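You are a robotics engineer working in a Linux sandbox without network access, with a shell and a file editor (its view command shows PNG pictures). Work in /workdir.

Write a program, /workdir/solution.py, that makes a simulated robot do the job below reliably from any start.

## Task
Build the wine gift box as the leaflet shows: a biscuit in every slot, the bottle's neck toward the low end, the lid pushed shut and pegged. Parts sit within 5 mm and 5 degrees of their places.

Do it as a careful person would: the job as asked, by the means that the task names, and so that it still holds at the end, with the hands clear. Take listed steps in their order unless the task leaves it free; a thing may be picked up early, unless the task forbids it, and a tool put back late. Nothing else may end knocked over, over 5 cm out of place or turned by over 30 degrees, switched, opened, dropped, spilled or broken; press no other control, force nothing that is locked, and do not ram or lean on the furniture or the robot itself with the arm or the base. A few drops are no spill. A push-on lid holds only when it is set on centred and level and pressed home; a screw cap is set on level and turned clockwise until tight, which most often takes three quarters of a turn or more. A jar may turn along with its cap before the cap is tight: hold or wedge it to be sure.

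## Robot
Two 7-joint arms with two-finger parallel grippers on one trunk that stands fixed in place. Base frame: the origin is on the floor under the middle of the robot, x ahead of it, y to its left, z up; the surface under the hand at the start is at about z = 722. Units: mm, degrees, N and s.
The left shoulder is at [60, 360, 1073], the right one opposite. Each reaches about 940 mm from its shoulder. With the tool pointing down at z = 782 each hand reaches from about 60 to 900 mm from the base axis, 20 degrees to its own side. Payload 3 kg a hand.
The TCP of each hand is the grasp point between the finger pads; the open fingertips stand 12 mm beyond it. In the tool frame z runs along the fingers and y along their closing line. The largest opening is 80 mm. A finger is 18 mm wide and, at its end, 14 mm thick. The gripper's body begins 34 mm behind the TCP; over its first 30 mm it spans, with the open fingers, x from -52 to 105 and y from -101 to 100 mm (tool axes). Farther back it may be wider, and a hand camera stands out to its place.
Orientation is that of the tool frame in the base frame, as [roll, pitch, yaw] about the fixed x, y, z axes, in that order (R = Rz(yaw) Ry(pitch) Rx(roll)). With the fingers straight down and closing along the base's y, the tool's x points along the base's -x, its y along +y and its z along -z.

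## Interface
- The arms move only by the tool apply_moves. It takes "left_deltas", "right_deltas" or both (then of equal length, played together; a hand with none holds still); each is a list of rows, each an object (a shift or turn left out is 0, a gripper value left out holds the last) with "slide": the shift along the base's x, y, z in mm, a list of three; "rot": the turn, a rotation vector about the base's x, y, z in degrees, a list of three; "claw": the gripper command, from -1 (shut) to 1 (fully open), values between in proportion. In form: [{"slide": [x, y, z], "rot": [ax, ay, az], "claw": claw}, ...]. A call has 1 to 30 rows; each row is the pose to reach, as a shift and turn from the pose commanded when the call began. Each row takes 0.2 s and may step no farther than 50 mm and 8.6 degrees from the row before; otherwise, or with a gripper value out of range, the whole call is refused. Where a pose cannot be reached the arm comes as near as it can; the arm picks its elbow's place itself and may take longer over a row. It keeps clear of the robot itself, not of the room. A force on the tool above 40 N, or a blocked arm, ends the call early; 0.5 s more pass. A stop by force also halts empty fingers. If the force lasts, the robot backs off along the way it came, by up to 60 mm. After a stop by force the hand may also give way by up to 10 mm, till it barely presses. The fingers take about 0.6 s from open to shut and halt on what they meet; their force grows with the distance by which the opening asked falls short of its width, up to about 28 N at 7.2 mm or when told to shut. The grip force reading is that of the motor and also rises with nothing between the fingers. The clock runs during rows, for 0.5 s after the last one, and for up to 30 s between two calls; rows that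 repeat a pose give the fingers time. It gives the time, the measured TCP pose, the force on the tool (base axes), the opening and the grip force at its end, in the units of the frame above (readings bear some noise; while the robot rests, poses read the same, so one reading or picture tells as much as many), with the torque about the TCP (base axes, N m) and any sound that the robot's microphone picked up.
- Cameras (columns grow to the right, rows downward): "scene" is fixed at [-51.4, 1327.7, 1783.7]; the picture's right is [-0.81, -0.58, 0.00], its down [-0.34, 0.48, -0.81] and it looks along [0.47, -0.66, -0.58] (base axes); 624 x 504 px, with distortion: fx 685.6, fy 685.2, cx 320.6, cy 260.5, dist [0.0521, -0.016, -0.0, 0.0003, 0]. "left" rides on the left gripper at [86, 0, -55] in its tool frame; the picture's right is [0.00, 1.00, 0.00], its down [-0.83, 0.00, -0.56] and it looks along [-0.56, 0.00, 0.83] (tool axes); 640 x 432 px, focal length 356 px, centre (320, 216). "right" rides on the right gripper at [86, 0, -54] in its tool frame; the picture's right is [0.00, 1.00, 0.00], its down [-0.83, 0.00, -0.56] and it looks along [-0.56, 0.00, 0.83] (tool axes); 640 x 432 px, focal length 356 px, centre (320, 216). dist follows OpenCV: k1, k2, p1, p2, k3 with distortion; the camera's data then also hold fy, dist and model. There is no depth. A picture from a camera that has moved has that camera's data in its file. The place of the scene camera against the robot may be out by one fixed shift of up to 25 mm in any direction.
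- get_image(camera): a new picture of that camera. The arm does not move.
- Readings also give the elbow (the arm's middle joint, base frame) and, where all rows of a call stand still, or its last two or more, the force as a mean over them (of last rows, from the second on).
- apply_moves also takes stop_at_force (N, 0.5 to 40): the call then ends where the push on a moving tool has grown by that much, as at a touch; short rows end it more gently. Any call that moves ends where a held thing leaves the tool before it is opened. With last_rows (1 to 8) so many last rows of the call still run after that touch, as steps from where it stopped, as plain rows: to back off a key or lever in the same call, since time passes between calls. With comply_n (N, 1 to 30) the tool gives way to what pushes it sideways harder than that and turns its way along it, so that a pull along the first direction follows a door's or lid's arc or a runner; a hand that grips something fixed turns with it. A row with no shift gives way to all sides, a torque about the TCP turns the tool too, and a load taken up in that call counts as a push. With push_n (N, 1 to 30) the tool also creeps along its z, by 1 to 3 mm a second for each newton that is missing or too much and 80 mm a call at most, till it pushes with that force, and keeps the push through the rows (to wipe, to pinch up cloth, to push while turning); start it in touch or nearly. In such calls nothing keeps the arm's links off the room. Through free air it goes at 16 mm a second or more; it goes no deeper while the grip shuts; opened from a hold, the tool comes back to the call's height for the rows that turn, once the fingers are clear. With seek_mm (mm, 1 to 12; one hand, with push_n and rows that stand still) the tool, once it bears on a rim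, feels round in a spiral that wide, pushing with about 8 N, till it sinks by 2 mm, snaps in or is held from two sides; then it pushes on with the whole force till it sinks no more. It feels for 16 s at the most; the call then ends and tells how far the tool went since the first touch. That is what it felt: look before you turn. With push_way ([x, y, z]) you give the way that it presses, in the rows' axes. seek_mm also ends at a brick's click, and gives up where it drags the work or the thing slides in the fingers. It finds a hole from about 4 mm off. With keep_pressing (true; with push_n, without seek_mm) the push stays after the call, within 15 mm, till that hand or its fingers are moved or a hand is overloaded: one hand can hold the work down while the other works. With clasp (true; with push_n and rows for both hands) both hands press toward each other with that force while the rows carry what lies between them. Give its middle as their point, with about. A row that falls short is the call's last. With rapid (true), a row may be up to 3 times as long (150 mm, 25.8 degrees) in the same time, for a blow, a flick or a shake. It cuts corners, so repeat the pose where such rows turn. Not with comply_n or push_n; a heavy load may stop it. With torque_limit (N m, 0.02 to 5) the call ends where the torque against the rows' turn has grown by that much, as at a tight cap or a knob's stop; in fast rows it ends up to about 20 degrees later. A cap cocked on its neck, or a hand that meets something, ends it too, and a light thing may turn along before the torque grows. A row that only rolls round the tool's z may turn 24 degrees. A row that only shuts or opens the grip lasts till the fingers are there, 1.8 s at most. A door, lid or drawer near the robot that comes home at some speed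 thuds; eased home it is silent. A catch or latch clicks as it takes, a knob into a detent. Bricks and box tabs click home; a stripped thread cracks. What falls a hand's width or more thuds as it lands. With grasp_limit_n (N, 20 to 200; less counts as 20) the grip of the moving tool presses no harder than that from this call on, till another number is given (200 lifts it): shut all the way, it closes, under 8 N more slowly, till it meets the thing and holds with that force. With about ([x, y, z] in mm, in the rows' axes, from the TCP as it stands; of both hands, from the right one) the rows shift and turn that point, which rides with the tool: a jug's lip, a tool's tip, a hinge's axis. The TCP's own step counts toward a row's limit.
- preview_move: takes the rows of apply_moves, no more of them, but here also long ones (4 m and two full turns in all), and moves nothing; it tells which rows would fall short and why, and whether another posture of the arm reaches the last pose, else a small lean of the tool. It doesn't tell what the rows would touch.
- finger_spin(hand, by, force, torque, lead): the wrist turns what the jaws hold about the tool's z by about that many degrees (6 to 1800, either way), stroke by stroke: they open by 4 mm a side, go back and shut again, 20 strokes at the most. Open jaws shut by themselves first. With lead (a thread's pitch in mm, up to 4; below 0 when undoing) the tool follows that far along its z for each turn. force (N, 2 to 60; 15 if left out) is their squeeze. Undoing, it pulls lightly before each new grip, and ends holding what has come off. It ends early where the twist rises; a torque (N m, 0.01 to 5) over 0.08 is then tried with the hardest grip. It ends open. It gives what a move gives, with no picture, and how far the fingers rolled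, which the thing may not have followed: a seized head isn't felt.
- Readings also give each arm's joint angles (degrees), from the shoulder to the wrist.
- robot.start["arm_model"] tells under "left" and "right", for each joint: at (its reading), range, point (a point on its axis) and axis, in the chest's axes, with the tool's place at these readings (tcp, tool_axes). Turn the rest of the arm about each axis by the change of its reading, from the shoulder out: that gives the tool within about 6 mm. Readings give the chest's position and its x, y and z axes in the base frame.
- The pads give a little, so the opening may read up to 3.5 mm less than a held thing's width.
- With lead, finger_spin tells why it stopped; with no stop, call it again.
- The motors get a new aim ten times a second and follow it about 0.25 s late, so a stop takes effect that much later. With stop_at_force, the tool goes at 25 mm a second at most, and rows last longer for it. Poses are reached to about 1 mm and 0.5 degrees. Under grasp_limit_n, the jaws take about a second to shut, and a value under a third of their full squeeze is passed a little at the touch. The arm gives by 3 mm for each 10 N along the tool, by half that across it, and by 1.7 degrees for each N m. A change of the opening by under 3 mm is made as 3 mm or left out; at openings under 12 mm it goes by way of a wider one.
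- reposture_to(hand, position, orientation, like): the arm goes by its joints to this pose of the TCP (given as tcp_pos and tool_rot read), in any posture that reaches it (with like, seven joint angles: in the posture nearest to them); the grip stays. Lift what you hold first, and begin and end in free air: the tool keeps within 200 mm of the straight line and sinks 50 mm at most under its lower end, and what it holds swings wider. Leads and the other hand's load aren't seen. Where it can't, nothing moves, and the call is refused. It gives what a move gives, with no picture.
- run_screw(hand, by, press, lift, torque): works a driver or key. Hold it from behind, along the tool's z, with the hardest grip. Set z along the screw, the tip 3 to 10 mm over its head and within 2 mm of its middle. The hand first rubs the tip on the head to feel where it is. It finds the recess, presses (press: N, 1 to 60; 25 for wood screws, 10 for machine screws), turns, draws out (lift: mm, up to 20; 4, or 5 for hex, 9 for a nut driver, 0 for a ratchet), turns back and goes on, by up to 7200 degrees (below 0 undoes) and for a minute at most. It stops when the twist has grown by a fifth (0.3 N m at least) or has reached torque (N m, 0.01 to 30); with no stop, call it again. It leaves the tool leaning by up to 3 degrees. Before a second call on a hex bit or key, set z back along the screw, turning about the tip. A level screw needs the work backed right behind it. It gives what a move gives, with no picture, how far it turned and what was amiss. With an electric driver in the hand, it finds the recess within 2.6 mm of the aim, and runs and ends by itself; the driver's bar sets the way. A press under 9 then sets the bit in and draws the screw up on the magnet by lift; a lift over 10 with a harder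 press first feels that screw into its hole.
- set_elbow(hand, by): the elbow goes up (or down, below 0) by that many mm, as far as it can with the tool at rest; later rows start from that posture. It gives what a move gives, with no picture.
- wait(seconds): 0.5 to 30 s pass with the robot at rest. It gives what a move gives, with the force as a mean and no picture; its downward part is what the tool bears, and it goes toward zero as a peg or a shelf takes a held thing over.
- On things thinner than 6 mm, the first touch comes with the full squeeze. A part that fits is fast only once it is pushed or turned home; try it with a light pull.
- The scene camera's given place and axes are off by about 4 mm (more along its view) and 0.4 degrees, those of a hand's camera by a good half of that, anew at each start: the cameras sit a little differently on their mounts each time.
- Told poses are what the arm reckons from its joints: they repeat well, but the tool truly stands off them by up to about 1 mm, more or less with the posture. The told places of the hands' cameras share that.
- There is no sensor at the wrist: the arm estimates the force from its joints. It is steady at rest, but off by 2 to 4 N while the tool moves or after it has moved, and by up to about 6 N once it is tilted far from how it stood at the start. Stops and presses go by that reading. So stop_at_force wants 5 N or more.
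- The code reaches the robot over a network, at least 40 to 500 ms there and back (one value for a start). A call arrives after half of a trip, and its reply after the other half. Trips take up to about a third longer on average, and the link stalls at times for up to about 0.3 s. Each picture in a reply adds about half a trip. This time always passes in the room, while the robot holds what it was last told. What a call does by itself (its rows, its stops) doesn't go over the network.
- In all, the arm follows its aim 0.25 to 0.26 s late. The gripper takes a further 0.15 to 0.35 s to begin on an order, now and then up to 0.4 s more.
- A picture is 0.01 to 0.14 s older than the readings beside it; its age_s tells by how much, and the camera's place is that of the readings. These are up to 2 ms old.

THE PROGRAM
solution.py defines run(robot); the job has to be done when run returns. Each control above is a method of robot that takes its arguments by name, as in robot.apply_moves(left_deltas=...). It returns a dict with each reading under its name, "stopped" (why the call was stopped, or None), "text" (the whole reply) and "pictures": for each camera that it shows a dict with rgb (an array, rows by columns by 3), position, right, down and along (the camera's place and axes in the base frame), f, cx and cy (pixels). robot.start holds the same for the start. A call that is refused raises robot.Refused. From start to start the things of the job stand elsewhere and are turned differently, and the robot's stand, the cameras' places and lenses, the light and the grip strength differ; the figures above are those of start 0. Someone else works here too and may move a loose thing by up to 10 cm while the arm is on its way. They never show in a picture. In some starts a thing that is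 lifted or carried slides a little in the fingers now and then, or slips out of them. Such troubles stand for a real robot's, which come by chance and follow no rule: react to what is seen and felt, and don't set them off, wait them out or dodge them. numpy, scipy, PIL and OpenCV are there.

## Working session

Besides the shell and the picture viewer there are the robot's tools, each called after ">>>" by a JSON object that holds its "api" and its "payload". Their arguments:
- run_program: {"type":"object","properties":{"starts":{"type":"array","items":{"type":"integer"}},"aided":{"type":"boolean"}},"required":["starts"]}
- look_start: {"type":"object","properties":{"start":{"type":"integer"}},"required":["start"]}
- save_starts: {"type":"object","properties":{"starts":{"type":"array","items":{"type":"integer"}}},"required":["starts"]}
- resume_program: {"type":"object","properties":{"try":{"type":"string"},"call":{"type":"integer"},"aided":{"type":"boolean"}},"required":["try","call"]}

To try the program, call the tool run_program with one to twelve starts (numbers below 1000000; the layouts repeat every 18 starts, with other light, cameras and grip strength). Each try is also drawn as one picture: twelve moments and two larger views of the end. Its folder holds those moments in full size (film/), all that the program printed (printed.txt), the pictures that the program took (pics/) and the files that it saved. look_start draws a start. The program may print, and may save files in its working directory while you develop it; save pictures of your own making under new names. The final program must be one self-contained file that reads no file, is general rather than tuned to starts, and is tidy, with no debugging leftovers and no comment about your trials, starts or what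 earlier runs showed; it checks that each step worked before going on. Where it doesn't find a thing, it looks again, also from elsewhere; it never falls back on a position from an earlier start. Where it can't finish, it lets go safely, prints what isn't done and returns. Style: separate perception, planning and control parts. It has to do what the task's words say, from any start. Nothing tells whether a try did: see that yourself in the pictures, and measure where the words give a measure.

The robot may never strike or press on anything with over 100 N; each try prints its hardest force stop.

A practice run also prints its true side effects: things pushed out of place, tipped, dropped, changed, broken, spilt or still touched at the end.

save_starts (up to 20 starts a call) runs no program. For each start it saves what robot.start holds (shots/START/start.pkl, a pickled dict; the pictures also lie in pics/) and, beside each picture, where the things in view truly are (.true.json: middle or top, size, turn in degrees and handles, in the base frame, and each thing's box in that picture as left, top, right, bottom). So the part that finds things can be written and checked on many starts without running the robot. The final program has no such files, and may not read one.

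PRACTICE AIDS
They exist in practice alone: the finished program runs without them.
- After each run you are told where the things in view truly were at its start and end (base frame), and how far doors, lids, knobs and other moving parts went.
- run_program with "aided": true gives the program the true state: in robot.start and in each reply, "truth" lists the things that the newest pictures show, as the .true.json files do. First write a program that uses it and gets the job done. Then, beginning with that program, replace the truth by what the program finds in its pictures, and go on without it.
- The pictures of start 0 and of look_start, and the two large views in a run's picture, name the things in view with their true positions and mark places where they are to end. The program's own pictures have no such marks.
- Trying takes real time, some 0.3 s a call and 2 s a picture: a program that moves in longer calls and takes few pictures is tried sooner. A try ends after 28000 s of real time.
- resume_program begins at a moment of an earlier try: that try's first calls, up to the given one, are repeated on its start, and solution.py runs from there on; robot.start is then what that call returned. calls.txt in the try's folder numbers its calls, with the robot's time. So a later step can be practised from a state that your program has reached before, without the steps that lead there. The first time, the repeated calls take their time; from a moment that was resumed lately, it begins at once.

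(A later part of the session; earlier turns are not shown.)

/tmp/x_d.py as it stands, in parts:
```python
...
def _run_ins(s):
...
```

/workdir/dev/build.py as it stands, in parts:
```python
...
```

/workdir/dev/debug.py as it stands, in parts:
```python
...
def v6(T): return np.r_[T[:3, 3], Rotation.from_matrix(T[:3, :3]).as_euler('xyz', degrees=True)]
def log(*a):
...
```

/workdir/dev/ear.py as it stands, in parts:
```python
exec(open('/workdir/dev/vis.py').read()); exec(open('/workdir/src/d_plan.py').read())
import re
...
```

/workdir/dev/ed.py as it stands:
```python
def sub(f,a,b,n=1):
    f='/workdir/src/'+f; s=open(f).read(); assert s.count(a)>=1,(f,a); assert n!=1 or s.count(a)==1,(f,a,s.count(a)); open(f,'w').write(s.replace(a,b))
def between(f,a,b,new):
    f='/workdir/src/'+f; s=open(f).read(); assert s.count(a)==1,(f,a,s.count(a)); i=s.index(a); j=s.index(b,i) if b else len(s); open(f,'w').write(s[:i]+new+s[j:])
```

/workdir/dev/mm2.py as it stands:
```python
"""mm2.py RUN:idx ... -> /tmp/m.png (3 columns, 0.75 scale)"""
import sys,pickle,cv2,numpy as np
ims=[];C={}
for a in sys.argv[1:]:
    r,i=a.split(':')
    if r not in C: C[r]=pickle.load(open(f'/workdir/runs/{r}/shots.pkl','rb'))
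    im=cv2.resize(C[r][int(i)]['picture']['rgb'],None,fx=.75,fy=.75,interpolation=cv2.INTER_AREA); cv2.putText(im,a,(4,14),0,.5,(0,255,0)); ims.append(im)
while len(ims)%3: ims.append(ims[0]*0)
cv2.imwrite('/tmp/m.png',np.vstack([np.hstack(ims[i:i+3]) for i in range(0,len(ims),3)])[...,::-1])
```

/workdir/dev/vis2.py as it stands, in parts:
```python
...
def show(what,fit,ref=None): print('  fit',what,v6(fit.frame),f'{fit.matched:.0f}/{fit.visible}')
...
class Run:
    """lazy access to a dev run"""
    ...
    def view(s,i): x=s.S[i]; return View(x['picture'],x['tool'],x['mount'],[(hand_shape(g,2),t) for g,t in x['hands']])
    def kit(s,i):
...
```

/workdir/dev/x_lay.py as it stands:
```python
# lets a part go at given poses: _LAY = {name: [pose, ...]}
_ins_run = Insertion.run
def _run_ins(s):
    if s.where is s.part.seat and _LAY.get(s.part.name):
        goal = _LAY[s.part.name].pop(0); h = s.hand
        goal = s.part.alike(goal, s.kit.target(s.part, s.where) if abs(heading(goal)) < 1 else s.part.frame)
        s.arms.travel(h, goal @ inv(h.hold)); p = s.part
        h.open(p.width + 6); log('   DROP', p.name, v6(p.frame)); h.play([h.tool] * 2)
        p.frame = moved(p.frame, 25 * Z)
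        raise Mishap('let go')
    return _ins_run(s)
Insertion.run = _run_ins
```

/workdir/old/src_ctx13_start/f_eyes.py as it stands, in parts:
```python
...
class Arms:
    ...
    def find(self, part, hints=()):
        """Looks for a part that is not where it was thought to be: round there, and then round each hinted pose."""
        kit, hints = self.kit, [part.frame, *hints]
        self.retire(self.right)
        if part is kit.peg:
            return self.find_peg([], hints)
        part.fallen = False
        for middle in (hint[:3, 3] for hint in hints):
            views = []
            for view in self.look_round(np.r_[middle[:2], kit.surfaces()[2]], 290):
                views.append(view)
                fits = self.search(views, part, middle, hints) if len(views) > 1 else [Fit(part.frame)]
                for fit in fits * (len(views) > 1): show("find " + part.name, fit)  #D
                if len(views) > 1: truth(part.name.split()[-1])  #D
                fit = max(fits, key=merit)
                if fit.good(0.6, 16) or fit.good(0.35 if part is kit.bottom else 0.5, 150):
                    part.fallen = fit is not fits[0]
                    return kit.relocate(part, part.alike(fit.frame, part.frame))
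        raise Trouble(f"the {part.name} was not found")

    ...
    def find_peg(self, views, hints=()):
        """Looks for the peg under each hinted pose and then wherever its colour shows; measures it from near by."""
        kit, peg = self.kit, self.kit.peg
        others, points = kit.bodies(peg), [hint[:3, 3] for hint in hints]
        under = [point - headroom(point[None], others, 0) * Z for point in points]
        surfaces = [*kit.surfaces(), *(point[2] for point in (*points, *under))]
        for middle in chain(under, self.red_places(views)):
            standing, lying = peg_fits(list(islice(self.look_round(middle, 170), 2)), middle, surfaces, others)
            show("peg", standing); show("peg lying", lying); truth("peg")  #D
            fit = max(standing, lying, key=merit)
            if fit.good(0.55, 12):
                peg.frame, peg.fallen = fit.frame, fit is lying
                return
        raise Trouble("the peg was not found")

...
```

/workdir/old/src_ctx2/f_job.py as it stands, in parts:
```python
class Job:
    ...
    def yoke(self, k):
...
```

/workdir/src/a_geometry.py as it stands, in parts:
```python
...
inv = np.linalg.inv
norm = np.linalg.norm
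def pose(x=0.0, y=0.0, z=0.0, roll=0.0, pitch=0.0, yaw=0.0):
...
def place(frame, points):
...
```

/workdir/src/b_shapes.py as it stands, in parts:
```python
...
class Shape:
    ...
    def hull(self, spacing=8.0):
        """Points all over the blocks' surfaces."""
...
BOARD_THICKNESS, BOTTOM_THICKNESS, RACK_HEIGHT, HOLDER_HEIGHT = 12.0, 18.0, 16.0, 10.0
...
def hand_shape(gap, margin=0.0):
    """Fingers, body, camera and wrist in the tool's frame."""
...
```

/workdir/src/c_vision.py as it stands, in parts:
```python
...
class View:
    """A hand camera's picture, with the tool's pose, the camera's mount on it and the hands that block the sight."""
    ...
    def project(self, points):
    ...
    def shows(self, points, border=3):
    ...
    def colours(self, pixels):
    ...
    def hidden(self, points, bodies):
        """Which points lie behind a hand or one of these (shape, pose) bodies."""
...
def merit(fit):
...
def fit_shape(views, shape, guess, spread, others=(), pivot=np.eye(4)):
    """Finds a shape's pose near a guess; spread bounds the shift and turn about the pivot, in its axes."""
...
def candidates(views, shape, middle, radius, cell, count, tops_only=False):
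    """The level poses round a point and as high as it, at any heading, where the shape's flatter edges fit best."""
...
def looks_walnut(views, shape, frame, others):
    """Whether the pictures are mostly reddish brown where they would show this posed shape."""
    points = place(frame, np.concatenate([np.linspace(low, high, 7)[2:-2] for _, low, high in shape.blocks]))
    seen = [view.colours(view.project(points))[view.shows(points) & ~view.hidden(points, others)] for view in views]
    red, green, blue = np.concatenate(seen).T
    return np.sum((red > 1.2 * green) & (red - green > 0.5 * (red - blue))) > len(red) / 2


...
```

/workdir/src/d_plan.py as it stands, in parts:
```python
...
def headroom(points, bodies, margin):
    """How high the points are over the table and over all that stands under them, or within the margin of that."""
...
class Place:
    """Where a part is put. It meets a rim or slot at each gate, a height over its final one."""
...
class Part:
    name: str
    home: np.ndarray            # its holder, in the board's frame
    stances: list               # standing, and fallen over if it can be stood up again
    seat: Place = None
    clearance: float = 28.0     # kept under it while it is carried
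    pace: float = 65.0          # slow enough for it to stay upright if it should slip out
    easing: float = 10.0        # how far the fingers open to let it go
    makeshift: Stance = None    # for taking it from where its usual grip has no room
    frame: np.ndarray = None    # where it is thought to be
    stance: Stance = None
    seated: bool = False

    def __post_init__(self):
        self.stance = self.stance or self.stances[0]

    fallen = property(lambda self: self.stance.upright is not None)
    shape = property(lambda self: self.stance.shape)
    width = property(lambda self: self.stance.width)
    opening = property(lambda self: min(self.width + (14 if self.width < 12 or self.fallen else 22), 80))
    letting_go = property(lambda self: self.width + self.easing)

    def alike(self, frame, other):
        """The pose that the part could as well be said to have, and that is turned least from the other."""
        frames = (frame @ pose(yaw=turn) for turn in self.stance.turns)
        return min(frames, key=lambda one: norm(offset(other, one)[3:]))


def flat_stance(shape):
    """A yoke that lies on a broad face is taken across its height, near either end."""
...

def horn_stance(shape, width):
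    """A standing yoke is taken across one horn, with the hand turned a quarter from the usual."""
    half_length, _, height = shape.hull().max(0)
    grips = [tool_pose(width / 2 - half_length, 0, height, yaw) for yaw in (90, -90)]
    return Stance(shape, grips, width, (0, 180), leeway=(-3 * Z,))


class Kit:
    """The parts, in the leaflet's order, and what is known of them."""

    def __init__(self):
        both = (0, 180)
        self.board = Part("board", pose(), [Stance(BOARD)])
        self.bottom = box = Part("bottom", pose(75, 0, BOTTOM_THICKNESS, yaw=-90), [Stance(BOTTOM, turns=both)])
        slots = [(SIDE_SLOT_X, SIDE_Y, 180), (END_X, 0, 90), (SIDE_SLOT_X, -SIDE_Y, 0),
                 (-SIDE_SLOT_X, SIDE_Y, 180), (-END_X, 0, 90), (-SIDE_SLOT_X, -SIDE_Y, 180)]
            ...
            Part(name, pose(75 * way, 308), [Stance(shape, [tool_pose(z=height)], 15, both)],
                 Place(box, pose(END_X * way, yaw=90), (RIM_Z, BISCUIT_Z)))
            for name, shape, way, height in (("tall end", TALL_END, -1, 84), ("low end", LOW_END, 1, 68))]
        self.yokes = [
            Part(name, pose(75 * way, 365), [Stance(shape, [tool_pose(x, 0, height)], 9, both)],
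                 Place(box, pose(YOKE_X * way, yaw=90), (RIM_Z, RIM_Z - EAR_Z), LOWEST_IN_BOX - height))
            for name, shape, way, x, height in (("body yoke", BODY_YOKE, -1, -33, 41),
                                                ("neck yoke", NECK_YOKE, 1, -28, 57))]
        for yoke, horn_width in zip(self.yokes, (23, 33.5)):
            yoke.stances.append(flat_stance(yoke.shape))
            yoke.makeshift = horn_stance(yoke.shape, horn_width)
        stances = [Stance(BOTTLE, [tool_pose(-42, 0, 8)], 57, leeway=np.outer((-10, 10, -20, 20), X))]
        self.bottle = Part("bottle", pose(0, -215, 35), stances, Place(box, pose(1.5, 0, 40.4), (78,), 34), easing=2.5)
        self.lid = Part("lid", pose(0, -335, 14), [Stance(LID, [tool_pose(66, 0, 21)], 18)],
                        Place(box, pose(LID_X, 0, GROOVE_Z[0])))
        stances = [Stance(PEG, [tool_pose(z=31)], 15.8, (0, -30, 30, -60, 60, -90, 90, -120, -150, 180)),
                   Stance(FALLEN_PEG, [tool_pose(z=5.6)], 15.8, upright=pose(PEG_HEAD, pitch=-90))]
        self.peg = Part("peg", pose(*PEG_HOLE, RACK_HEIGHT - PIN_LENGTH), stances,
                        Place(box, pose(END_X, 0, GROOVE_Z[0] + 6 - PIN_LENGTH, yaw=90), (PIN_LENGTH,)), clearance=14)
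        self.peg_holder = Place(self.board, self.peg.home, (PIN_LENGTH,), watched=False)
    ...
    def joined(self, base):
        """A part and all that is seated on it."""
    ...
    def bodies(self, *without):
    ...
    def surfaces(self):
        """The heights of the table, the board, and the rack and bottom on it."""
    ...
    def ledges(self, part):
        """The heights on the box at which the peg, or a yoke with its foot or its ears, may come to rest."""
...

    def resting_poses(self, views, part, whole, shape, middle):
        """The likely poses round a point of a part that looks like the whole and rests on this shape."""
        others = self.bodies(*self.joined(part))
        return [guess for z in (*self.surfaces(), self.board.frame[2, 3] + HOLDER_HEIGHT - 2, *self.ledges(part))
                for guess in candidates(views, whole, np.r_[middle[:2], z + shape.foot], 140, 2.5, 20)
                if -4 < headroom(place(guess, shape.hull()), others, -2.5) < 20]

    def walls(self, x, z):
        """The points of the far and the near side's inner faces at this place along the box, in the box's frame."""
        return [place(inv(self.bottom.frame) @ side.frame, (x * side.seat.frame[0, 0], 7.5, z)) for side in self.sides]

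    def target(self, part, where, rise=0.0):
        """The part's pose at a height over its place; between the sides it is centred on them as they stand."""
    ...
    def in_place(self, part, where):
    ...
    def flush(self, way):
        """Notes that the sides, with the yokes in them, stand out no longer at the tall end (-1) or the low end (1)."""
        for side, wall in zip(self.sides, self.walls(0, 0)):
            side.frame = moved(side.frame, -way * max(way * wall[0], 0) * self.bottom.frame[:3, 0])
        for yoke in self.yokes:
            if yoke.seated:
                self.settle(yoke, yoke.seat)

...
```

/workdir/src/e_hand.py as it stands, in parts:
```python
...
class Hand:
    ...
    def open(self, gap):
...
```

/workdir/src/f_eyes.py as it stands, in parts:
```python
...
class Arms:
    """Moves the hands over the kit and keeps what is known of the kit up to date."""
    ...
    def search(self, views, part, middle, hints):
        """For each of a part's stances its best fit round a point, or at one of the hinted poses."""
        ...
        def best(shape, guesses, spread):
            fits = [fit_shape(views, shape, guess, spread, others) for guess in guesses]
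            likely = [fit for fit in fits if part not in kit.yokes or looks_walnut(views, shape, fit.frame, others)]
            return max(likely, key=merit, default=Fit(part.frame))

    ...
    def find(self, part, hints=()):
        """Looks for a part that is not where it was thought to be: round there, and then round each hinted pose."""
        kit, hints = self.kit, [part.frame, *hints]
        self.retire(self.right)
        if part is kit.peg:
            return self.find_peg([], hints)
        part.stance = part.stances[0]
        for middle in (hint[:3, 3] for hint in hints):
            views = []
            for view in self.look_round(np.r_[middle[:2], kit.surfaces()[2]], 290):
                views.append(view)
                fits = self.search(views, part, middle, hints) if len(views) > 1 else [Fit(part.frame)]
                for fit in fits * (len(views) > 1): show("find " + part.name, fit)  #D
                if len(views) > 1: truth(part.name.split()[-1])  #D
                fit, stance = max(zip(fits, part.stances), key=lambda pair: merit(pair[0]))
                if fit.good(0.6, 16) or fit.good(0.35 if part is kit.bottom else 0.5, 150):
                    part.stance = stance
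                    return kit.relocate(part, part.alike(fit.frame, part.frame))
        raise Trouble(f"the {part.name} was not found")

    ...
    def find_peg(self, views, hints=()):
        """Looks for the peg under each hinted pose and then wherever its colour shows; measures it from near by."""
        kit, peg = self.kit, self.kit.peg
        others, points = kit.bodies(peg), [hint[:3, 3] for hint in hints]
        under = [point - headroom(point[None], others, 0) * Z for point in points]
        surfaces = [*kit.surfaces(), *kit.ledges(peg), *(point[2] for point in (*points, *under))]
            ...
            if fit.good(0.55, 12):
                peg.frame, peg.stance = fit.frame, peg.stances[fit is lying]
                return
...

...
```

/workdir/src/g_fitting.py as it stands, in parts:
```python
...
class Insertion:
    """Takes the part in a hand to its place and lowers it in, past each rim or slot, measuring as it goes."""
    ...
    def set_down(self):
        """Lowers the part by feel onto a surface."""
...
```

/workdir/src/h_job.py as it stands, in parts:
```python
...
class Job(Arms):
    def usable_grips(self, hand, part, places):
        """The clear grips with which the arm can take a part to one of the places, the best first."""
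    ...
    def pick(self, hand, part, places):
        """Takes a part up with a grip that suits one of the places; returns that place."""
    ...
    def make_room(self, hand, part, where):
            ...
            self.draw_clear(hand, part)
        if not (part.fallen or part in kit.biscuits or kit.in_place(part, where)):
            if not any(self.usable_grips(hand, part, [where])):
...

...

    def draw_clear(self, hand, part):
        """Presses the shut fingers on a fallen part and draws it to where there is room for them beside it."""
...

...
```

```bash
cd /workdir; grep -n "" runs/053_start91/log.txt | cut -c1-230 | sed -n 12,40p; python3 dev/mm2.py 053_start91:1 053_start91:2 053_start91:4
```

```text
12:#328 t489.1 l n2 [0. 0. 0.] [0. 0. 0.]   -> [617.2 555.5 775.6] lag [0.4 0.6 0.3] [ 179.8    0.  -179.9] F [ 0.2 -1.7  2.8] T [ 0.17  0.18 -0.07] gap 8.1 42.5 q4,7 116.8 -14.9  
13:#329 t490.9 l n6 [ 0.  0. 25.] [0. 0. 0.]   -> [617.4 555.1 800.4] lag [0.6 0.2 0.1] [ 179.8    0.  -179.9] F [-1.  -0.5 -1.7] T [ 0.01  0.06 -0.1 ] gap 8.1 42.7 q4,7 117.7 -15.2  
14:#330 t497.6 l n30 [ 120.62 -198.08   78.25] [-0.    0.    1.99]   -> [737.5 356.9 879.2] lag [0.1 0.  0.7] [ 179.8    0.1 -177.9] F [-1.  -0.4  1. ] T [0.   0.13 0.17] gap 8.1 42.9 q4,7 96.9 6.4  
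15:#331 t500.0 l n9 [  0.     0.   -65.22] [-0.  0.  0.]   -> [737.8 357.1 813.7] lag [0.4 0.2 0.4] [ 179.8    0.1 -177.9] F [-0.6 -1.3 -0.4] T [ 0.15  0.28 -0.1 ] gap 8.1 42.7 q4,7 96.3 6.9  
16:#332 t501.1 l n1 [0. 0. 0.] [0. 0. 0.] -0.625  -> [737.7 357.1 813.7] lag [0.3 0.2 0.4] [ 179.8    0.1 -177.9] F [-1.6 -0.5  0.9] T [ 0.1   0.04 -0.15] gap 15.2 0.2 q4,7 96.3 6.9  
17:   DROP body yoke [770.44 358.44 772.44   0.2   -0.1    2.1 ]
18:#333 t502.1 l n2 [0. 0. 0.] [0. 0. 0.]   -> [737.7 357.1 813.7] lag [0.3 0.2 0.4] [ 179.8    0.1 -177.9] F [-1.6 -0.5  0.9] T [ 0.1   0.05 -0.14] gap 15.2 0.0 q4,7 96.3 6.9  
19:>> Trying again: let go.
20:#334 t503.9 l n6 [ 0.  0. 30.] [0. 0. 0.]   -> [737.2 357.3 844.1] lag [-0.2  0.4  0.8] [ 179.8    0.1 -177.9] F [ 0.1 -0.3 -0.5] T [ 0.03  0.19 -0.05] gap 15.2 0.2 q4,7 97.0 6.6  
21:#336 t506.2 l n8 [ -9.24   0.19 110.27] [-0.07  4.   -2.12] 1.0  -> [728.3 357.8 954. ] lag [0.1 0.7 0.4] [179.9  -3.8 179.9] F [-0.4 -1.2 -0.5] T [0.19 0.29 0.13] gap 79.9 0.0 q4,7 93.5 3.1  
22:#337 picture 1 left
23:#339 t509.4 l n11 [  4.88 -45.26  -4.45] [ 2.17 -4.68 49.97] 1.0  -> [733.4 312.4 949.4] lag [0.3 0.6 0.3] [ 179.5    1.  -130. ] F [-0.6 -0.5  0. ] T [ 0.04  0.12 -0.05] gap 79.9 0.1 q4,7 96.2 55.4  
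24:#340 picture 2 left
25:   fit find body yoke [770.44 358.44 797.44   0.2   -0.1    2.1 ] 0/0
26:   fit find body yoke [770.44 358.44 797.44   0.2   -0.1    2.1 ] 0/0
27:   truth (771, 348, 753, 1, 35) (800, 555, 761, 0, 0)
28:#342 t525.5 l n17 [-2.07 91.57  0.  ] [  -0.17   -0.03 -100.  ] 1.0  -> [731.2 404.4 949.6] lag [0.2 1.  0.5] [179.9   1.2 129.8] F [-0.2 -0.9 -0.5] T [0.02 0.23 0.09] gap 79.9 0.1 q4,7 97.4 -48.6  
29:#343 picture 3 left
30:   fit find body yoke [770.44 358.44 797.44   0.2   -0.1    2.1 ] 0/0
31:   fit find body yoke [770.44 358.44 797.44   0.2   -0.1    2.1 ] 0/0
32:   truth (771, 348, 753, 1, 35) (800, 555, 761, 0, 0)
33:#345 t547.5 l n22 [ 40.92 -51.58   8.71] [ -6.62  18.31 139.  ] 1.0  -> [771.6 352.2 958. ] lag [-0.3  0.2  0.2] [179.9 -14.1 -90.2] F [-0.6 -0.3 -0.6] T [0.04 0.04 0.04] gap 79.9 0.0 q4,7 83.9 79.2  
34:#346 picture 4 left
35:   fit find body yoke [770.44 358.44 797.44   0.2   -0.1    2.1 ] 0/0
36:   fit find body yoke [ 771.37  347.35  752.56   55.13    0.28 -179.3 ] 143/151
37:   truth (771, 348, 753, 1, 35) (800, 555, 761, 0, 0)
38:>> Trying again: there is no way to take the body yoke.
39:#347 t574.2 l n6 [ 0.  0. 30.] [0. 0. 0.]   -> [771.7 352.2 988.5] lag [-0.2  0.2  0.7] [179.9 -14.1 -90.2] F [-2.3 -2.  -1.8] T [ 0.11 -0.12 -0.07] gap 79.9 0.0 q4,7 82.1 80.1  
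40:#349 t578.5 l n16 [-42.82  -5.4  -34.26] [  7.79  -7.95 -90.64] 1.0  -> [729.1 346.6 953.8] lag [ 0.  -0.   0.2] [-179.9   -3.8  179. ] F [ 0.1 -0.6  0.3] T [0.23 0.14 0.1 ] gap 79.9 0.0 q4,7 93.3 3.5  
```

View /tmp/m.png

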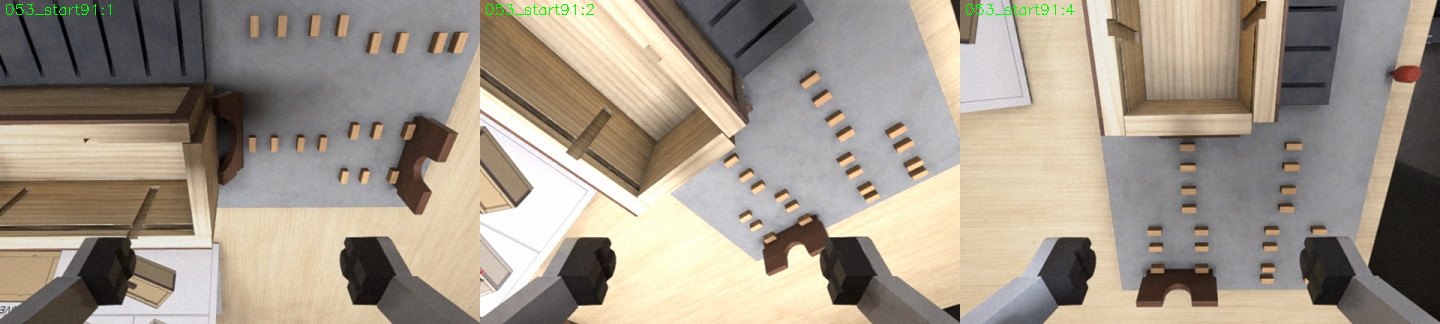

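```bash
cd /workdir; (cat dev/x_lay.py; cat <<'E'
_LAY={'neck yoke':[pose(779,190,850)],'bottle':[pose(730,5,815,yaw=-10)],'peg':[pose(745,100,858),pose(790,150,858)]}
_fill=Job.fill
def _dfill(job,part):
    at={'body yoke':pose(765,360,734,yaw=2),'neck yoke':pose(790,356,734,yaw=-3)}.get(part.name)
    if at is not None:
        part.stance=part.makeshift; h=job.left
        Insertion(job,h,job.pick(h,part,[Place(job.kit.board,inv(job.kit.board.frame)@at,watched=False)])).set_down()
        log('   DROP laid',part.name); part.stance=part.stances[0]
    _fill(job,part)
Job.fill=_dfill
E
) > /tmp/x_d.py; python3 dev/build.py resume 038_start91 low_end extra /tmp/x_d.py
```

```text
resume 038_start91 call 318
2172 lines
```

>>> {"api": "resume_program", "payload": {"try": "038_start91", "call": 318, "aided": true}}

```text
start 91: the program ran to its end; ended at 515 s after 20 calls; force stops 0; side effects: none; picture: runs/054_start91/film.png
truly, at the start (base frame, mm): beech biscuit middle [675.0, 305.0, 749.0], turned 0.0 degrees; beech biscuit middle [675.0, 271.0, 749.0], turned 0.0 degrees; beech biscuit middle [675.0, 237.0, 749.0], turned 0.0 degrees; beech biscuit middle [675.0, 203.0, 749.0], turned 0.0 degrees; beech biscuit middle [675.0, 169.0, 749.0], turned 0.0 degrees; beech biscuit middle [675.0, 135.0, 749.0], turned 0.0 degrees; trimmed box side middle [725.0, 384.0, 779.0], turned 0.0 degrees; trimmed box side middle [725.0, 439.0, 779.0], turned 0.0 degrees; tall box end middle [650.0, 498.0, 779.0], turned 0.0 degrees; low box end middle [800.0, 498.0, 771.0], turned 0.0 degrees; walnut body yoke middle [650.0, 555.0, 754.0], turned 0.0 degrees; walnut neck yoke middle [800.0, 555.0, 761.0], turned 0.0 degrees; small wine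 bottle middle [725.0, -25.0, 769.0], turned 0.0 degrees; thin pine lid middle [725.0, -145.0, 759.0], turned 0.0 degrees; red lid peg middle [569.0, 295.0, 750.0], turned 144.0 degrees; gift box parts board middle [725.0, 190.0, 743.0], turned -90.0 degrees
truly, at the end (base frame, mm): trimmed box side middle [724.0, 191.0, 797.0], turned -90.0 degrees; trimmed box side middle [834.0, 190.0, 797.0], turned 90.0 degrees; tall box end middle [779.0, 325.0, 797.0], turned 0.0 degrees; low box end middle [779.0, 54.0, 789.0], turned 0.0 degrees; walnut body yoke middle [657.0, 555.0, 754.0], turned 0.0 degrees; walnut neck yoke middle [800.0, 555.0, 761.0], turned 0.0 degrees; small wine bottle middle [725.0, -25.0, 769.0], turned 0.0 degrees; thin pine lid middle [725.0, -145.0, 759.0], turned 0.0 degrees; red lid peg middle [569.0, 295.0, 750.0], turned 144.0 degrees; gift box parts board middle [725.0, 190.0, 743.0], turned -90.0 degrees
Trying again: the body yoke slipped out of the fingers.
Trying again: the body yoke is not where it was thought to be.
Stopped: the body yoke is not where it was thought to be. Not done: body_yoke, neck_yoke, bottle, start_lid, shut_lid, peg, last_check.
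real 30 calls 338 pictures 3
```

```bash
cd /workdir; cut -c1-230 runs/054_start91/log.txt | head -30; python3 dev/mm2.py 054_start91:0 054_start91:1 054_start91:2
```

```text
grip body yoke [611.94 551.09 776.35   0.   -33.    90.03] [802.54 365.13 776.47   0.   -33.   -88.  ]
#323 t485.1 l n21 [-167.16  497.49  -56.95] [ 25.67 -25.07  87.2 ] 0.125  -> [612.1 551.5 811.5] lag [0.2 0.4 0.2] [179.7  33.2 -90. ] F [-1.8  1.   3. ] T [-0.41  0.01 -0.08] gap 44.8 0.1 q4,7 122.2 109.5  
keys ['stopped', 'text', 'taken', 'truth', 'pictures']
#324 picture 0 left
   fingers [ 0.18  4.   -0.19  4.  ]
   fit body yoke [-0.33  0.06  0.48 -0.    0.    0.13] 49/55
   truth (650, 555, 754, 0, 0) (800, 555, 761, 0, 0)
#325 t486.2 l n2 [  0.34  -0.15 -18.52] [ 0.   -0.    0.13]   -> [611.6 552.  793. ] lag [-0.7  1.1  0.2] [179.7  33.2 -90. ] F [-1.4 -2.4  4.8] T [-0.04 -0.06 -0.13] gap 44.8 0.0 q4,7 121.7 108.1  
#326 t488.0 l n6 [ -0.    -0.26 -16.  ] [ 0. -0.  0.]  {'stop_at_force': 12} -> [612.4 551.8 777. ] lag [0.1 0.9 0.2] [179.7  33.2 -90. ] F [ 0.4 -0.7  2.8] T [-0.08  0.22 -0.12] gap 44.8 0.1 q4,7 121.5 101.9  
#327 t489.7 l n1 [0. 0. 0.] [0. 0. 0.] -1.0  -> [612.6 551.3 779.4] lag [0.3 0.4 2.6] [-179.2   33.2  -89.3] F [-1.3  1.5  8.1] T [-0.35 -0.22 -0.15] gap 20.0 43.4 q4,7 122.0 102.5  
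#328 t490.6 l n2 [0. 0. 0.] [0. 0. 0.]   -> [612.7 551.2 779.3] lag [0.4 0.3 2.5] [-179.2   33.2  -89.3] F [-1.   1.4  8.1] T [-0.35 -0.22 -0.17] gap 20.0 43.0 q4,7 122.0 102.5  
#329 t492.0 l n6 [ 0.  0. 25.] [0. 0. 0.]   -> [612.5 551.7 801.7] lag [0. 0. 0.] [179.7  33.2 -90. ] F [-0.3  1.   1.7] T [-0.52  0.17 -0.25] gap 0.0 33.0 q4,7 122.7 100.9 stopped in row 5 (left hand): the held thing left the too
   TEXT left joints allow a turn about the tool's z of: [340.0, -70.0] | stopped in row 5 (left hand): the held thing left the tool; the commanded pose is now the measured one
>> Trying again: the body yoke slipped out of the fingers.
#330 t496.3 l n17 [-132.5 -131.7  198.3] [-26.24  25.79 -87.33]   -> [479.8 419.7 999.6] lag [-0.2 -0.3 -0.4] [-179.8    0.  -179.9] F [-0.7  0.5  0.2] T [-0.04  0.09 -0.19] gap 0.0 32.9 q4,7 146.8 3.8  
grip body yoke [687.68 559.28 799.07  -0.   -33.   -89.84] [802.54 365.13 776.47   0.   -33.   -88.  ]
#332 t501.4 l n16 [ 207.68  139.28 -165.93] [-25.81 -25.88 -87.12] 0.125  -> [687.4 559.1 833.7] lag [-0.3 -0.2 -0.4] [-179.9   33.2   90. ] F [ 0.  -1.5 -1.7] T [-0.01  0.07  0.  ] gap 45.1 0.0 q4,7 85.2 -142.8  
#333 picture 1 left
   fingers [ 0.19  4.   -0.27  4.  ]
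   fit body yoke [-0.89 -0.58 -0.3   0.    0.    1.76] 16/64
   truth (657, 555, 754, 0, 0) (800, 555, 761, 0, 0)
   fit body yoke [ 1.06  1.82 -0.49  0.    0.    1.51] 11/64
   truth (657, 555, 754, 0, 0) (800, 555, 761, 0, 0)
>> Trying again: the body yoke is not where it was thought to be.
#334 t505.7 l n16 [-207.68 -139.28  165.93] [25.81 25.88 87.12]   -> [479.5 419.8 999.8] lag [-0.5 -0.2 -0.2] [179.9   0.  179.8] F [ 0.1  1.5 -2.2] T [-0.07  0.24  0.01] gap 45.1 0.0 q4,7 146.8 5.4  
grip body yoke [612.3  551.44 799.07   0.   -33.    90.16] [802.54 365.13 776.47   0.   -33.   -88.  ]
#336 t510.4 l n16 [ 132.3   131.44 -165.93] [ 25.9  -25.83  87.44] 0.125  -> [612.1 550.9 833.9] lag [-0.2 -0.5 -0.2] [-179.9   33.3  -89.8] F [-1.7 -0.6  3.4] T [-0.07  0.2  -0.05] gap 45.1 0.0 q4,7 124.1 99.9  
#337 picture 2 left
   fingers [ 0.24  4.   -0.19  4.  ]
   fit body yoke [-2.96 -6.01  0.48 -0.   -0.   -0.2 ] 19/64
```

View /tmp/m.png

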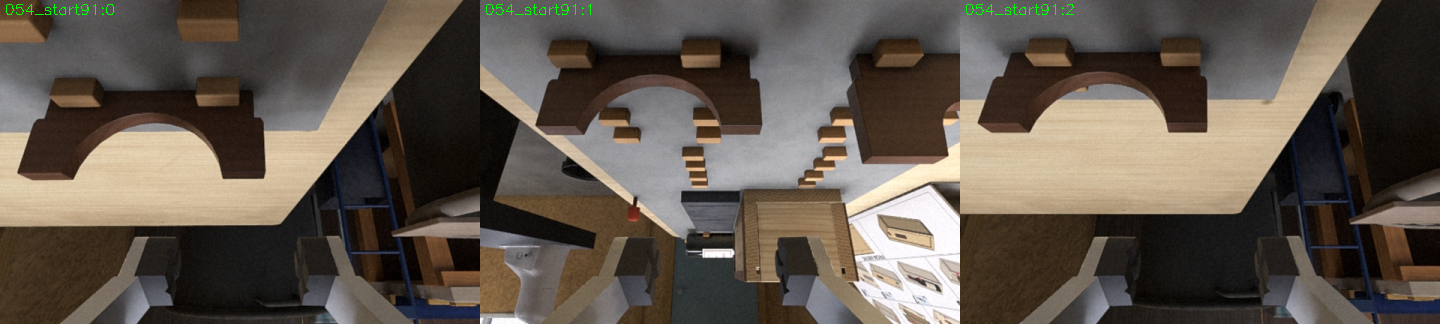

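```bash
cd /workdir; python3 - <<'E'
exec(open('/workdir/dev/ed.py').read())
sub('d_plan.py','''    makeshift: Stance = None    # for taking it from where its usual grip has no room
    frame: np.ndarray = None    # where it is thought to be
    stance: Stance = None
    seated: bool = False

    def __post_init__(self):
        self.stance = self.stance or self.stances[0]

    fallen = property(lambda self: self.stance.upright is not None)
''','''    frame: np.ndarray = None    # where it is thought to be
    fallen: bool = False
    seated: bool = False

    stance = property(lambda self: self.stances[self.fallen])
''')
between('d_plan.py','def horn_stance','class Kit:','')
sub('d_plan.py','''        for yoke, horn_width in zip(self.yokes, (23, 33.5)):
            yoke.stances.append(flat_stance(yoke.shape))
            yoke.makeshift = horn_stance(yoke.shape, horn_width)
''','''        for yoke in self.yokes:
            yoke.stances.append(flat_stance(yoke.shape))
''')
sub('f_eyes.py','        part.stance = part.stances[0]\n','        part.fallen = False\n')
sub('f_eyes.py','fit, stance = max(zip(fits, part.stances), key=lambda pair: merit(pair[0]))','fit = max(fits, key=merit)')
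sub('f_eyes.py','part.stance = stance','part.fallen = fit is not fits[0]')
sub('f_eyes.py','peg.frame, peg.stance = fit.frame, peg.stances[fit is lying]','peg.frame, peg.fallen = fit.frame, fit is lying')
between('h_job.py','''        if not (part.fallen or part in kit.biscuits or kit.in_place(part, where)):''','    def draw_clear','''        settled = part.fallen or part in kit.biscuits or kit.in_place(part, where)
        if not (settled or any(self.usable_grips(hand, part, [where]))):
            self.lift_clear(hand, part)

    def lift_clear(self, hand, part):
        """Takes a part to a free place, with a grip that would not do for its own."""
        shelf = self.kit.shelf(part, part.frame if part in self.kit.plates else self.kit.board.frame @ part.home)
        Insertion(self, hand, self.pick(hand, part, [shelf])).set_down()
        self.find(part)

''')
sub('h_job.py','''        settled = part.fallen or part in kit.biscuits or kit.in_place(part, where)
        if not (settled or any(self.usable_grips(hand, part, [where]))):
            self.lift_clear(hand, part)
''','''        if part.fallen or part in kit.biscuits or kit.in_place(part, where):
            return
        if not any(self.usable_grips(hand, part, [where])):
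            self.lift_clear(hand, part)
''')
E
(cat dev/x_lay.py; echo "_LAY={'neck yoke':[pose(779,190,850)],'bottle':[pose(730,5,815,yaw=-10)],'peg':[pose(745,100,858),pose(790,150,858)]}") > /tmp/x_d.py; python3 dev/build.py resume 038_start91 low_end extra /tmp/x_d.py
```

```text
resume 038_start91 call 318
2149 lines
```

>>> {"api": "resume_program", "payload": {"try": "038_start91", "call": 318, "aided": true}}

```text
start 91: the program ran to its end; ended at 747 s after 86 calls; force stops 0; side effects: none; picture: runs/055_start91/film.png
truly, at the start (base frame, mm): beech biscuit middle [675.0, 305.0, 749.0], turned 0.0 degrees; beech biscuit middle [675.0, 271.0, 749.0], turned 0.0 degrees; beech biscuit middle [675.0, 237.0, 749.0], turned 0.0 degrees; beech biscuit middle [675.0, 203.0, 749.0], turned 0.0 degrees; beech biscuit middle [675.0, 169.0, 749.0], turned 0.0 degrees; beech biscuit middle [675.0, 135.0, 749.0], turned 0.0 degrees; trimmed box side middle [725.0, 384.0, 779.0], turned 0.0 degrees; trimmed box side middle [725.0, 439.0, 779.0], turned 0.0 degrees; tall box end middle [650.0, 498.0, 779.0], turned 0.0 degrees; low box end middle [800.0, 498.0, 771.0], turned 0.0 degrees; walnut body yoke middle [650.0, 555.0, 754.0], turned 0.0 degrees; walnut neck yoke middle [800.0, 555.0, 761.0], turned 0.0 degrees; small wine bottle middle [725.0, -25.0, 769.0], turned 0.0 degrees; thin pine lid middle [725.0, -145.0, 759.0], turned 0.0 degrees; red lid peg middle [569.0, 295.0, 750.0], turned 144.0 degrees; gift box parts board middle [725.0, 190.0, 743.0], turned -90.0 degrees
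truly, at the end (base frame, mm): trimmed box side middle [724.0, 192.0, 797.0], turned -90.0 degrees; trimmed box side middle [834.0, 191.0, 797.0], turned 90.0 degrees; tall box end middle [779.0, 325.0, 797.0], turned 0.0 degrees; low box end middle [780.0, 55.0, 789.0], turned 0.0 degrees; walnut body yoke middle [779.0, 263.0, 772.0], turned -1.0 degrees; walnut neck yoke middle [779.0, 190.0, 855.0], turned 0.0 degrees; small wine bottle middle [725.0, -25.0, 769.0], turned 0.0 degrees; thin pine lid middle [725.0, -145.0, 759.0], turned 0.0 degrees; red lid peg middle [569.0, 295.0, 750.0], turned 144.0 degrees; gift box parts board middle [725.0, 190.0, 743.0], turned -90.0 degrees
Trying again: let go.
Trying again: there is no way to take the neck yoke.
Stopped: the neck yoke was not found. Not done: neck_yoke, bottle, start_lid, shut_lid, peg, last_check.
real 369 calls 404 pictures 25
```

```bash
cd /workdir; grep -n "DROP\|>>\|find \|picture" runs/055_start91/log.txt | cut -c1-150 | sed -n '/DROP/,$p' | head -24; python3 dev/mm2.py 055_start91:14 055_start91:15 055_start91:16
```

```text
121:   DROP neck yoke [778.91 189.95 850.64  -0.2   -0.1   -0.1 ]
123:>> Trying again: let go.
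126:#375 picture 15 left
128:#378 picture 16 left
129:   fit find neck yoke [778.91 189.95 875.64  -0.2   -0.1   -0.1 ] 0/0
130:   fit find neck yoke [782.45 191.18 876.91  51.39   4.24   1.48] 58/172
133:#381 picture 17 left
134:   fit find neck yoke [778.91 189.95 875.64  -0.2   -0.1   -0.1 ] 0/0
135:   fit find neck yoke [913.27  68.29 754.14   5.7    3.23  85.85] 50/78
137:>> Trying again: there is no way to take the neck yoke.
140:#385 picture 18 left
142:#388 picture 19 left
144:#391 picture 20 left
146:#394 picture 21 left
147:   fit find neck yoke [913.27  68.29 754.14   5.7    3.23  85.85] 0/0
148:   fit find neck yoke [913.27  68.29 754.14   5.7    3.23  85.85] 0/0
151:#397 picture 22 left
152:   fit find neck yoke [913.27  68.29 754.14   5.7    3.23  85.85] 0/0
153:   fit find neck yoke [913.27  68.29 754.14   5.7    3.23  85.85] 0/0
156:#400 picture 23 left
157:   fit find neck yoke [913.27  68.29 754.14   5.7    3.23  85.85] 0/0
158:   fit find neck yoke [ 764.71  195.56  847.24    5.93    3.63 -179.09] 126/303
161:#403 picture 24 left
162:   fit find neck yoke [913.27  68.29 754.14   5.7    3.23  85.85] 0/0
```

View /tmp/m.png

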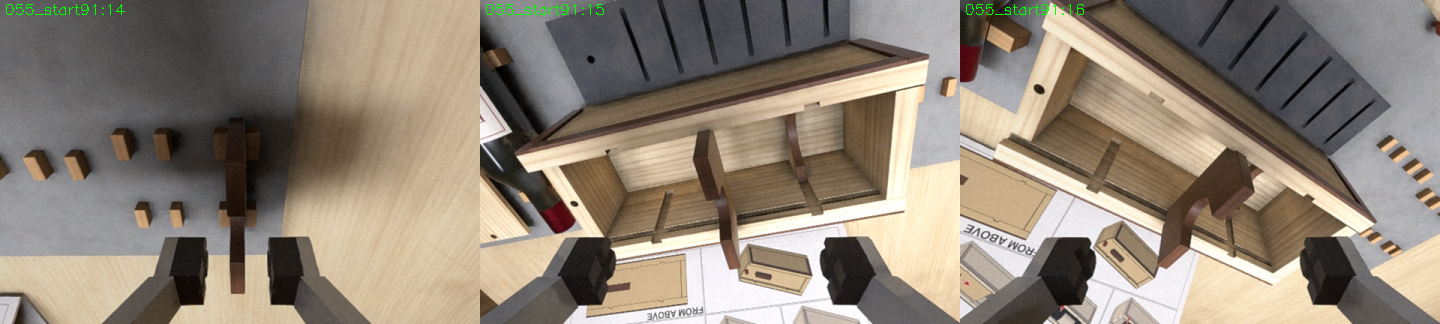

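```bash
cd /workdir; cat > /tmp/t9.py <<'E'
exec(open('/workdir/dev/vis2.py').read())
R=Run('055_start91'); k=R.kit(15); V=[R.view(i) for i in (15,16)]; part=k.yokes[1]; others=k.bodies(part)
T=pose(779,190,827.3)
f=fit_shape(V,part.shape,T,(4,4,4,3,2,4),others); show('true',f); print(looks_walnut(V,part.shape,f.frame,others), headroom(place(T,part.shape.hull()),others,-2.5), k.ledges(part))
t=time.time(); C=candidates(V,part.shape,np.array([779,190,826.6]),140,2.5,400); print(len(C),time.time()-t)
print([(i,v6(c).round(0).tolist()) for i,c in enumerate(C) if norm(c[:2,3]-T[:2,3])<8][:5])
t=time.time(); W=[(i,c) for i,c in enumerate(C) if looks_walnut(V,part.shape,c,others)]; print(len(W),time.time()-t,[(i,v6(c)[[0,1,5]].round(0).tolist()) for i,c in W[:10]])
V3=[R.view(i) for i in (15,16,17)]; F=pose(913.27,68.29,754.14,5.7,3.23,85.85); sh=part.stances[1].shape
pts=place(F,np.concatenate([np.linspace(lo,hi,7)[2:-2] for _,lo,hi in sh.blocks]))
for v in V3: print(v.colours(v.project(pts))[v.shows(pts)&~v.hidden(pts,others)].round(0).tolist())
E
python3 /tmp/t9.py
```

```text
  fit true [778.84 189.76 827.58   0.15   0.06  -0.4 ] 120/131
True 75.80769221958565 [np.float64(841.4923074637106), np.float64(826.7923074637106)]
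400 0.6667637825012207
[(38, [784.0, 195.0, 827.0, 0.0, 0.0, 91.0]), (42, [782.0, 188.0, 827.0, 0.0, 0.0, -87.0]), (52, [782.0, 190.0, 827.0, 0.0, 0.0, -178.0]), (54, [779.0, 190.0, 827.0, 0.0, 0.0, -0.0])]
19 1.5272307395935059 [(14, [709.0, 208.0, 91.0]), (16, [709.0, 228.0, 91.0]), (52, [782.0, 190.0, -178.0]), (54, [779.0, 190.0, -0.0]), (72, [794.0, 188.0, -171.0]), (74, [786.0, 215.0, -99.0]), (91, [714.0, 162.0, -106.0]), (129, [764.0, 185.0, -171.0]), (135, [716.0, 212.0, 106.0]), (145, [719.0, 220.0, 114.0])]
[]
[]
[[108.0, 77.0, 61.0], [62.0, 43.0, 34.0], [59.0, 43.0, 30.0]]
```

```bash
cd /workdir; python3 - <<'E'
exec(open('/workdir/dev/ed.py').read())
sub('c_vision.py','> len(red) / 2\n','> max(len(red) / 2, 5)\n')
between('d_plan.py','    def resting_poses','    def walls','''    def resembles(self, views, part, shape, frame):
        """Whether the colours at this pose suit the part. Only those of the yokes stand out enough to tell."""
        return part not in self.yokes or looks_walnut(views, shape, frame, self.bodies(part))

    def resting_poses(self, views, part, whole, shape, middle):
        """The likely poses round a point of a part that looks like the whole and rests on this shape."""
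        others, hull = self.bodies(*self.joined(part)), shape.hull()
        for z in (*self.surfaces(), self.board.frame[2, 3] + HOLDER_HEIGHT - 2, *self.ledges(part)):
            guesses = candidates(views, whole, np.r_[middle[:2], z + shape.foot], 140, 2.5, 150)
            for guess in islice((guess for guess in guesses if self.resembles(views, part, shape, guess)), 20):
                if headroom(place(guess, hull), others, -2.5) > -4 and headroom(place(guess, hull), others, 0) < 20:
                    yield guess

''')
sub('f_eyes.py','''            likely = [fit for fit in fits if part not in kit.yokes or looks_walnut(views, shape, fit.frame, others)]
''','''            likely = [fit for fit in fits if kit.resembles(views, part, shape, fit.frame)]
''')
E
cat > /tmp/t4.py <<'E'
exec(open('/workdir/dev/vis2.py').read())
D=pickle.load(open('/tmp/yokeset.pkl','rb'))
want=[('040',1),('041',7),('041',19),('041',28),('042',1),('043',7),('044',9),('044',14),('045',9),('045',26),('045',29),('045',52),('045',58),('045',60),('045',64),('051_start46',94),('051_start46',97),('051_start47',98),('051_start47',101),('051_start48',108),('051_start51',108),('051_start53',94),('051_start53',111),('051_start52',110)]
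sel=[o for o in D if any(o['run'].startswith(r) and o['pics'][0]==p for r,p in want)][int(sys.argv[1])::2]
def mk(o):
    k=Kit()
    for p in k.parts: p.frame,p.seated=o['frames'][p.name]
    V=[View(x['picture'],x['tool'],x['mount'],[(hand_shape(g,2),t) for g,t in x['hands']]) for x in o['S']]
    return k,V
def go(tag,k,V,part):
    a=Arms.__new__(Arms); a.kit=k; part.seated=False
    t=time.time(); fits=a.search(V,part,part.frame[:3,3],[part.frame,k.target(part,part.seat)])
    print(*tag,*[f'{v6(f.frame).round(0)} {f.matched:.0f}/{f.visible}' for f in fits],f'{time.time()-t:.0f}s')
for o in sel:
    k,V=mk(o); go((o['run'],o['pics'],o['truth']),k,V,[p for p in k.parts if p.name==o['name']][0])
if sys.argv[1]=='0':
    R=Run('055_start91'); k=R.kit(15); go(('055',),k,[R.view(i) for i in (15,16)],k.yokes[1])
E
export OMP_NUM_THREADS=1 OPENBLAS_NUM_THREADS=1; (python3 /tmp/t4.py 0 > /tmp/o0 2>&1 &  python3 /tmp/t4.py 1 > /tmp/o1 2>&1; wait); cat /tmp/o0 /tmp/o1 | sed 's/  */ /g;s/\.0//g' | cut -c1-200
```

```text
040_start91 [1, 2] [([727, 399, 738], -48, 90)] [747. 379. 741. 1. 0. -48.] 56/113 [727. 399. 738. -1. 0. 132.] 101/107 30s
041_start91 [19, 20] [([678, 431, 745], 87, 88)] [676. 459. 741. -1. -0. -85.] 59/132 [678. 431. 745. 2. 6. 87.] 112/120 36s
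042_start91 [1, 2] [([722, 469, 738], 61, 90)] [752. 504. 750. 1. -0. 61.] 42/96 [722. 468. 740. 2. -0. 61.] 111/118 25s
044_start91 [9, 10] [([726, 537, 750], 175, 51)] [721. 541. 740. -2. 0. -7.] 66/132 [ 716. 521. 749. 24. -1. -180.] 68/136 28s
045_start91 [9, 10] [([726, 537, 750], 175, 53)] [718. 537. 752. 1. 0. 174.] 67/136 [725. 538. 749. 39. -8. -10.] 75/112 28s
045_start91 [29, 30] [([726, 151, 862], 0, 0)] [726. 152. 842. 0. 0. 0.] 88/96 [751. 163. 841. -8. -5. -4.] 63/106 21s
045_start91 [58, 59] [([686, 591, 739], -4, 115)] [685. 561. 749. 2. 0. -3.] 60/122 [686. 590. 740. -24. -0. -3.] 125/132 35s
045_start91 [64, 65] [([700, 618, 726], 0, 90)] [688. 594. 733. -19. 0. -0.] 86/184 [699. 616. 729. -2. 1. 0.] 124/128 35s
051_start46 [97, 98] [] [740. 355. 736. 0. 0. -1.] 52/53 [740. 355. 735. 0. -0. -1.] 0/0 16s
051_start47 [101, 102] [] [721. 370. 735. 0. 0. -4.] 56/60 [697. 289. 837. -9. 4. 88.] 57/96 19s
051_start51 [108, 109] [] [787. 324. 871. 0. 0. 0.] 0/0 [787. 324. 871. 0. 0. 0.] 0/0 15s
051_start53 [94, 95] [] [680. 488. 744. 0. 0. -0.] 81/88 [679. 500. 734. 20. 1. 179.] 44/84 18s
055 [779. 190. 828. 0. 0. -0.] 114/131 [782. 191. 877. 51. 4. 1.] 58/172 18s
041_start91 [7, 8] [([743, 401, 745], -34, 94)] [739. 413. 743. -0. -0. 141.] 51/128 [743. 401. 745. -3. 5. 146.] 93/103 29s
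041_start91 [28, 29] [([947, 343, 726], 68, 90)] [938. 334. 722. 0. -0. 86.] 71/128 [ 946. 343. 726. 0. 0. -112.] 83/88 26s
043_start91 [7, 8] [([726, 536, 750], -4, 51)] [723. 517. 751. -9. 1. -3.] 70/136 [726. 536. 751. 39. -0. -4.] 99/114 30s
044_start91 [14, 15] [([726, 537, 747], 177, 67)] [680. 665. 737. -1. 0. 6.] 67/118 [725. 537. 747. 23. 1. -2.] 95/104 30s
045_start91 [26, 27] [([749, 526, 744], -103, 88)] [732. 529. 751. 4. -0. 74.] 50/88 [ 749. 526. 744. 1. 7. -103.] 96/104 34s
045_start91 [52, 53] [([697, 483, 747], -165, 88)] [695. 461. 743. 0. 0. 14.] 64/122 [697. 483. 747. 2. 9. 15.] 147/148 32s
045_start91 [60, 61] [([688, 596, 736], -1, 112)] [688. 582. 739. -5. -0. -2.] 79/161 [688. 595. 738. -21. 0. -0.] 124/136 36s
051_start46 [94, 95] [] [740. 355. 734. -0. 0. 179.] 50/52 [744. 345. 871. 0. 0. -1.] 0/0 19s
051_start47 [98, 99] [] [652. 555. 734. -0. 1. 179.] 73/79 [ 651. 568. 738. 18. -4. -178.] 65/121 24s
051_start48 [108, 109] [] [786. 372. 740. 1. -0. -52.] 48/119 [782. 385. 748. -0. 0. 144.] 113/119 21s
051_start52 [110, 111] [] [ 800. 555. 734. -0. 0. -179.] 108/114 [801. 567. 739. 23. 2. 179.] 80/182 23s
051_start53 [111, 112] [] [790. 484. 752. -0. -1. 159.] 54/179 [798. 477. 749. 0. 0. 179.] 154/160 29s
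```

```bash
cd /workdir; python3 dev/build.py resume 038_start91 low_end extra /tmp/x_d.py
```

```text
resume 038_start91 call 318
2155 lines
```

>>> {"api": "resume_program", "payload": {"try": "038_start91", "call": 318, "aided": true}}

```text
start 91: the program ran to its end; ended at 1103 s after 333 calls; force stops 0; side effects: none; picture: runs/056_start91/film.png
truly, at the start (base frame, mm): beech biscuit middle [675.0, 305.0, 749.0], turned 0.0 degrees; beech biscuit middle [675.0, 271.0, 749.0], turned 0.0 degrees; beech biscuit middle [675.0, 237.0, 749.0], turned 0.0 degrees; beech biscuit middle [675.0, 203.0, 749.0], turned 0.0 degrees; beech biscuit middle [675.0, 169.0, 749.0], turned 0.0 degrees; beech biscuit middle [675.0, 135.0, 749.0], turned 0.0 degrees; trimmed box side middle [725.0, 384.0, 779.0], turned 0.0 degrees; trimmed box side middle [725.0, 439.0, 779.0], turned 0.0 degrees; tall box end middle [650.0, 498.0, 779.0], turned 0.0 degrees; low box end middle [800.0, 498.0, 771.0], turned 0.0 degrees; walnut body yoke middle [650.0, 555.0, 754.0], turned 0.0 degrees; walnut neck yoke middle [800.0, 555.0, 761.0], turned 0.0 degrees; small wine bottle middle [725.0, -25.0, 769.0], turned 0.0 degrees; thin pine lid middle [725.0, -145.0, 759.0], turned 0.0 degrees; red lid peg middle [569.0, 295.0, 750.0], turned 144.0 degrees; gift box parts board middle [725.0, 190.0, 743.0], turned -90.0 degrees
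truly, at the end (base frame, mm): trimmed box side middle [724.0, 190.0, 797.0], turned -90.0 degrees; trimmed box side middle [834.0, 191.0, 797.0], turned 90.0 degrees; tall box end middle [779.0, 325.0, 797.0], turned 0.0 degrees; low box end middle [780.0, 54.0, 789.0], turned 0.0 degrees; thin pine lid middle [779.0, 183.0, 838.0], turned -90.0 degrees; red lid peg middle [779.0, 55.0, 834.0], turned 148.0 degrees; gift box parts board middle [725.0, 190.0, 743.0], turned -90.0 degrees
Trying again: let go.
Trying again: let go.
Trying again: let go.
Trying again: let go.
The box is built.
real 670 calls 651 pictures 82
```

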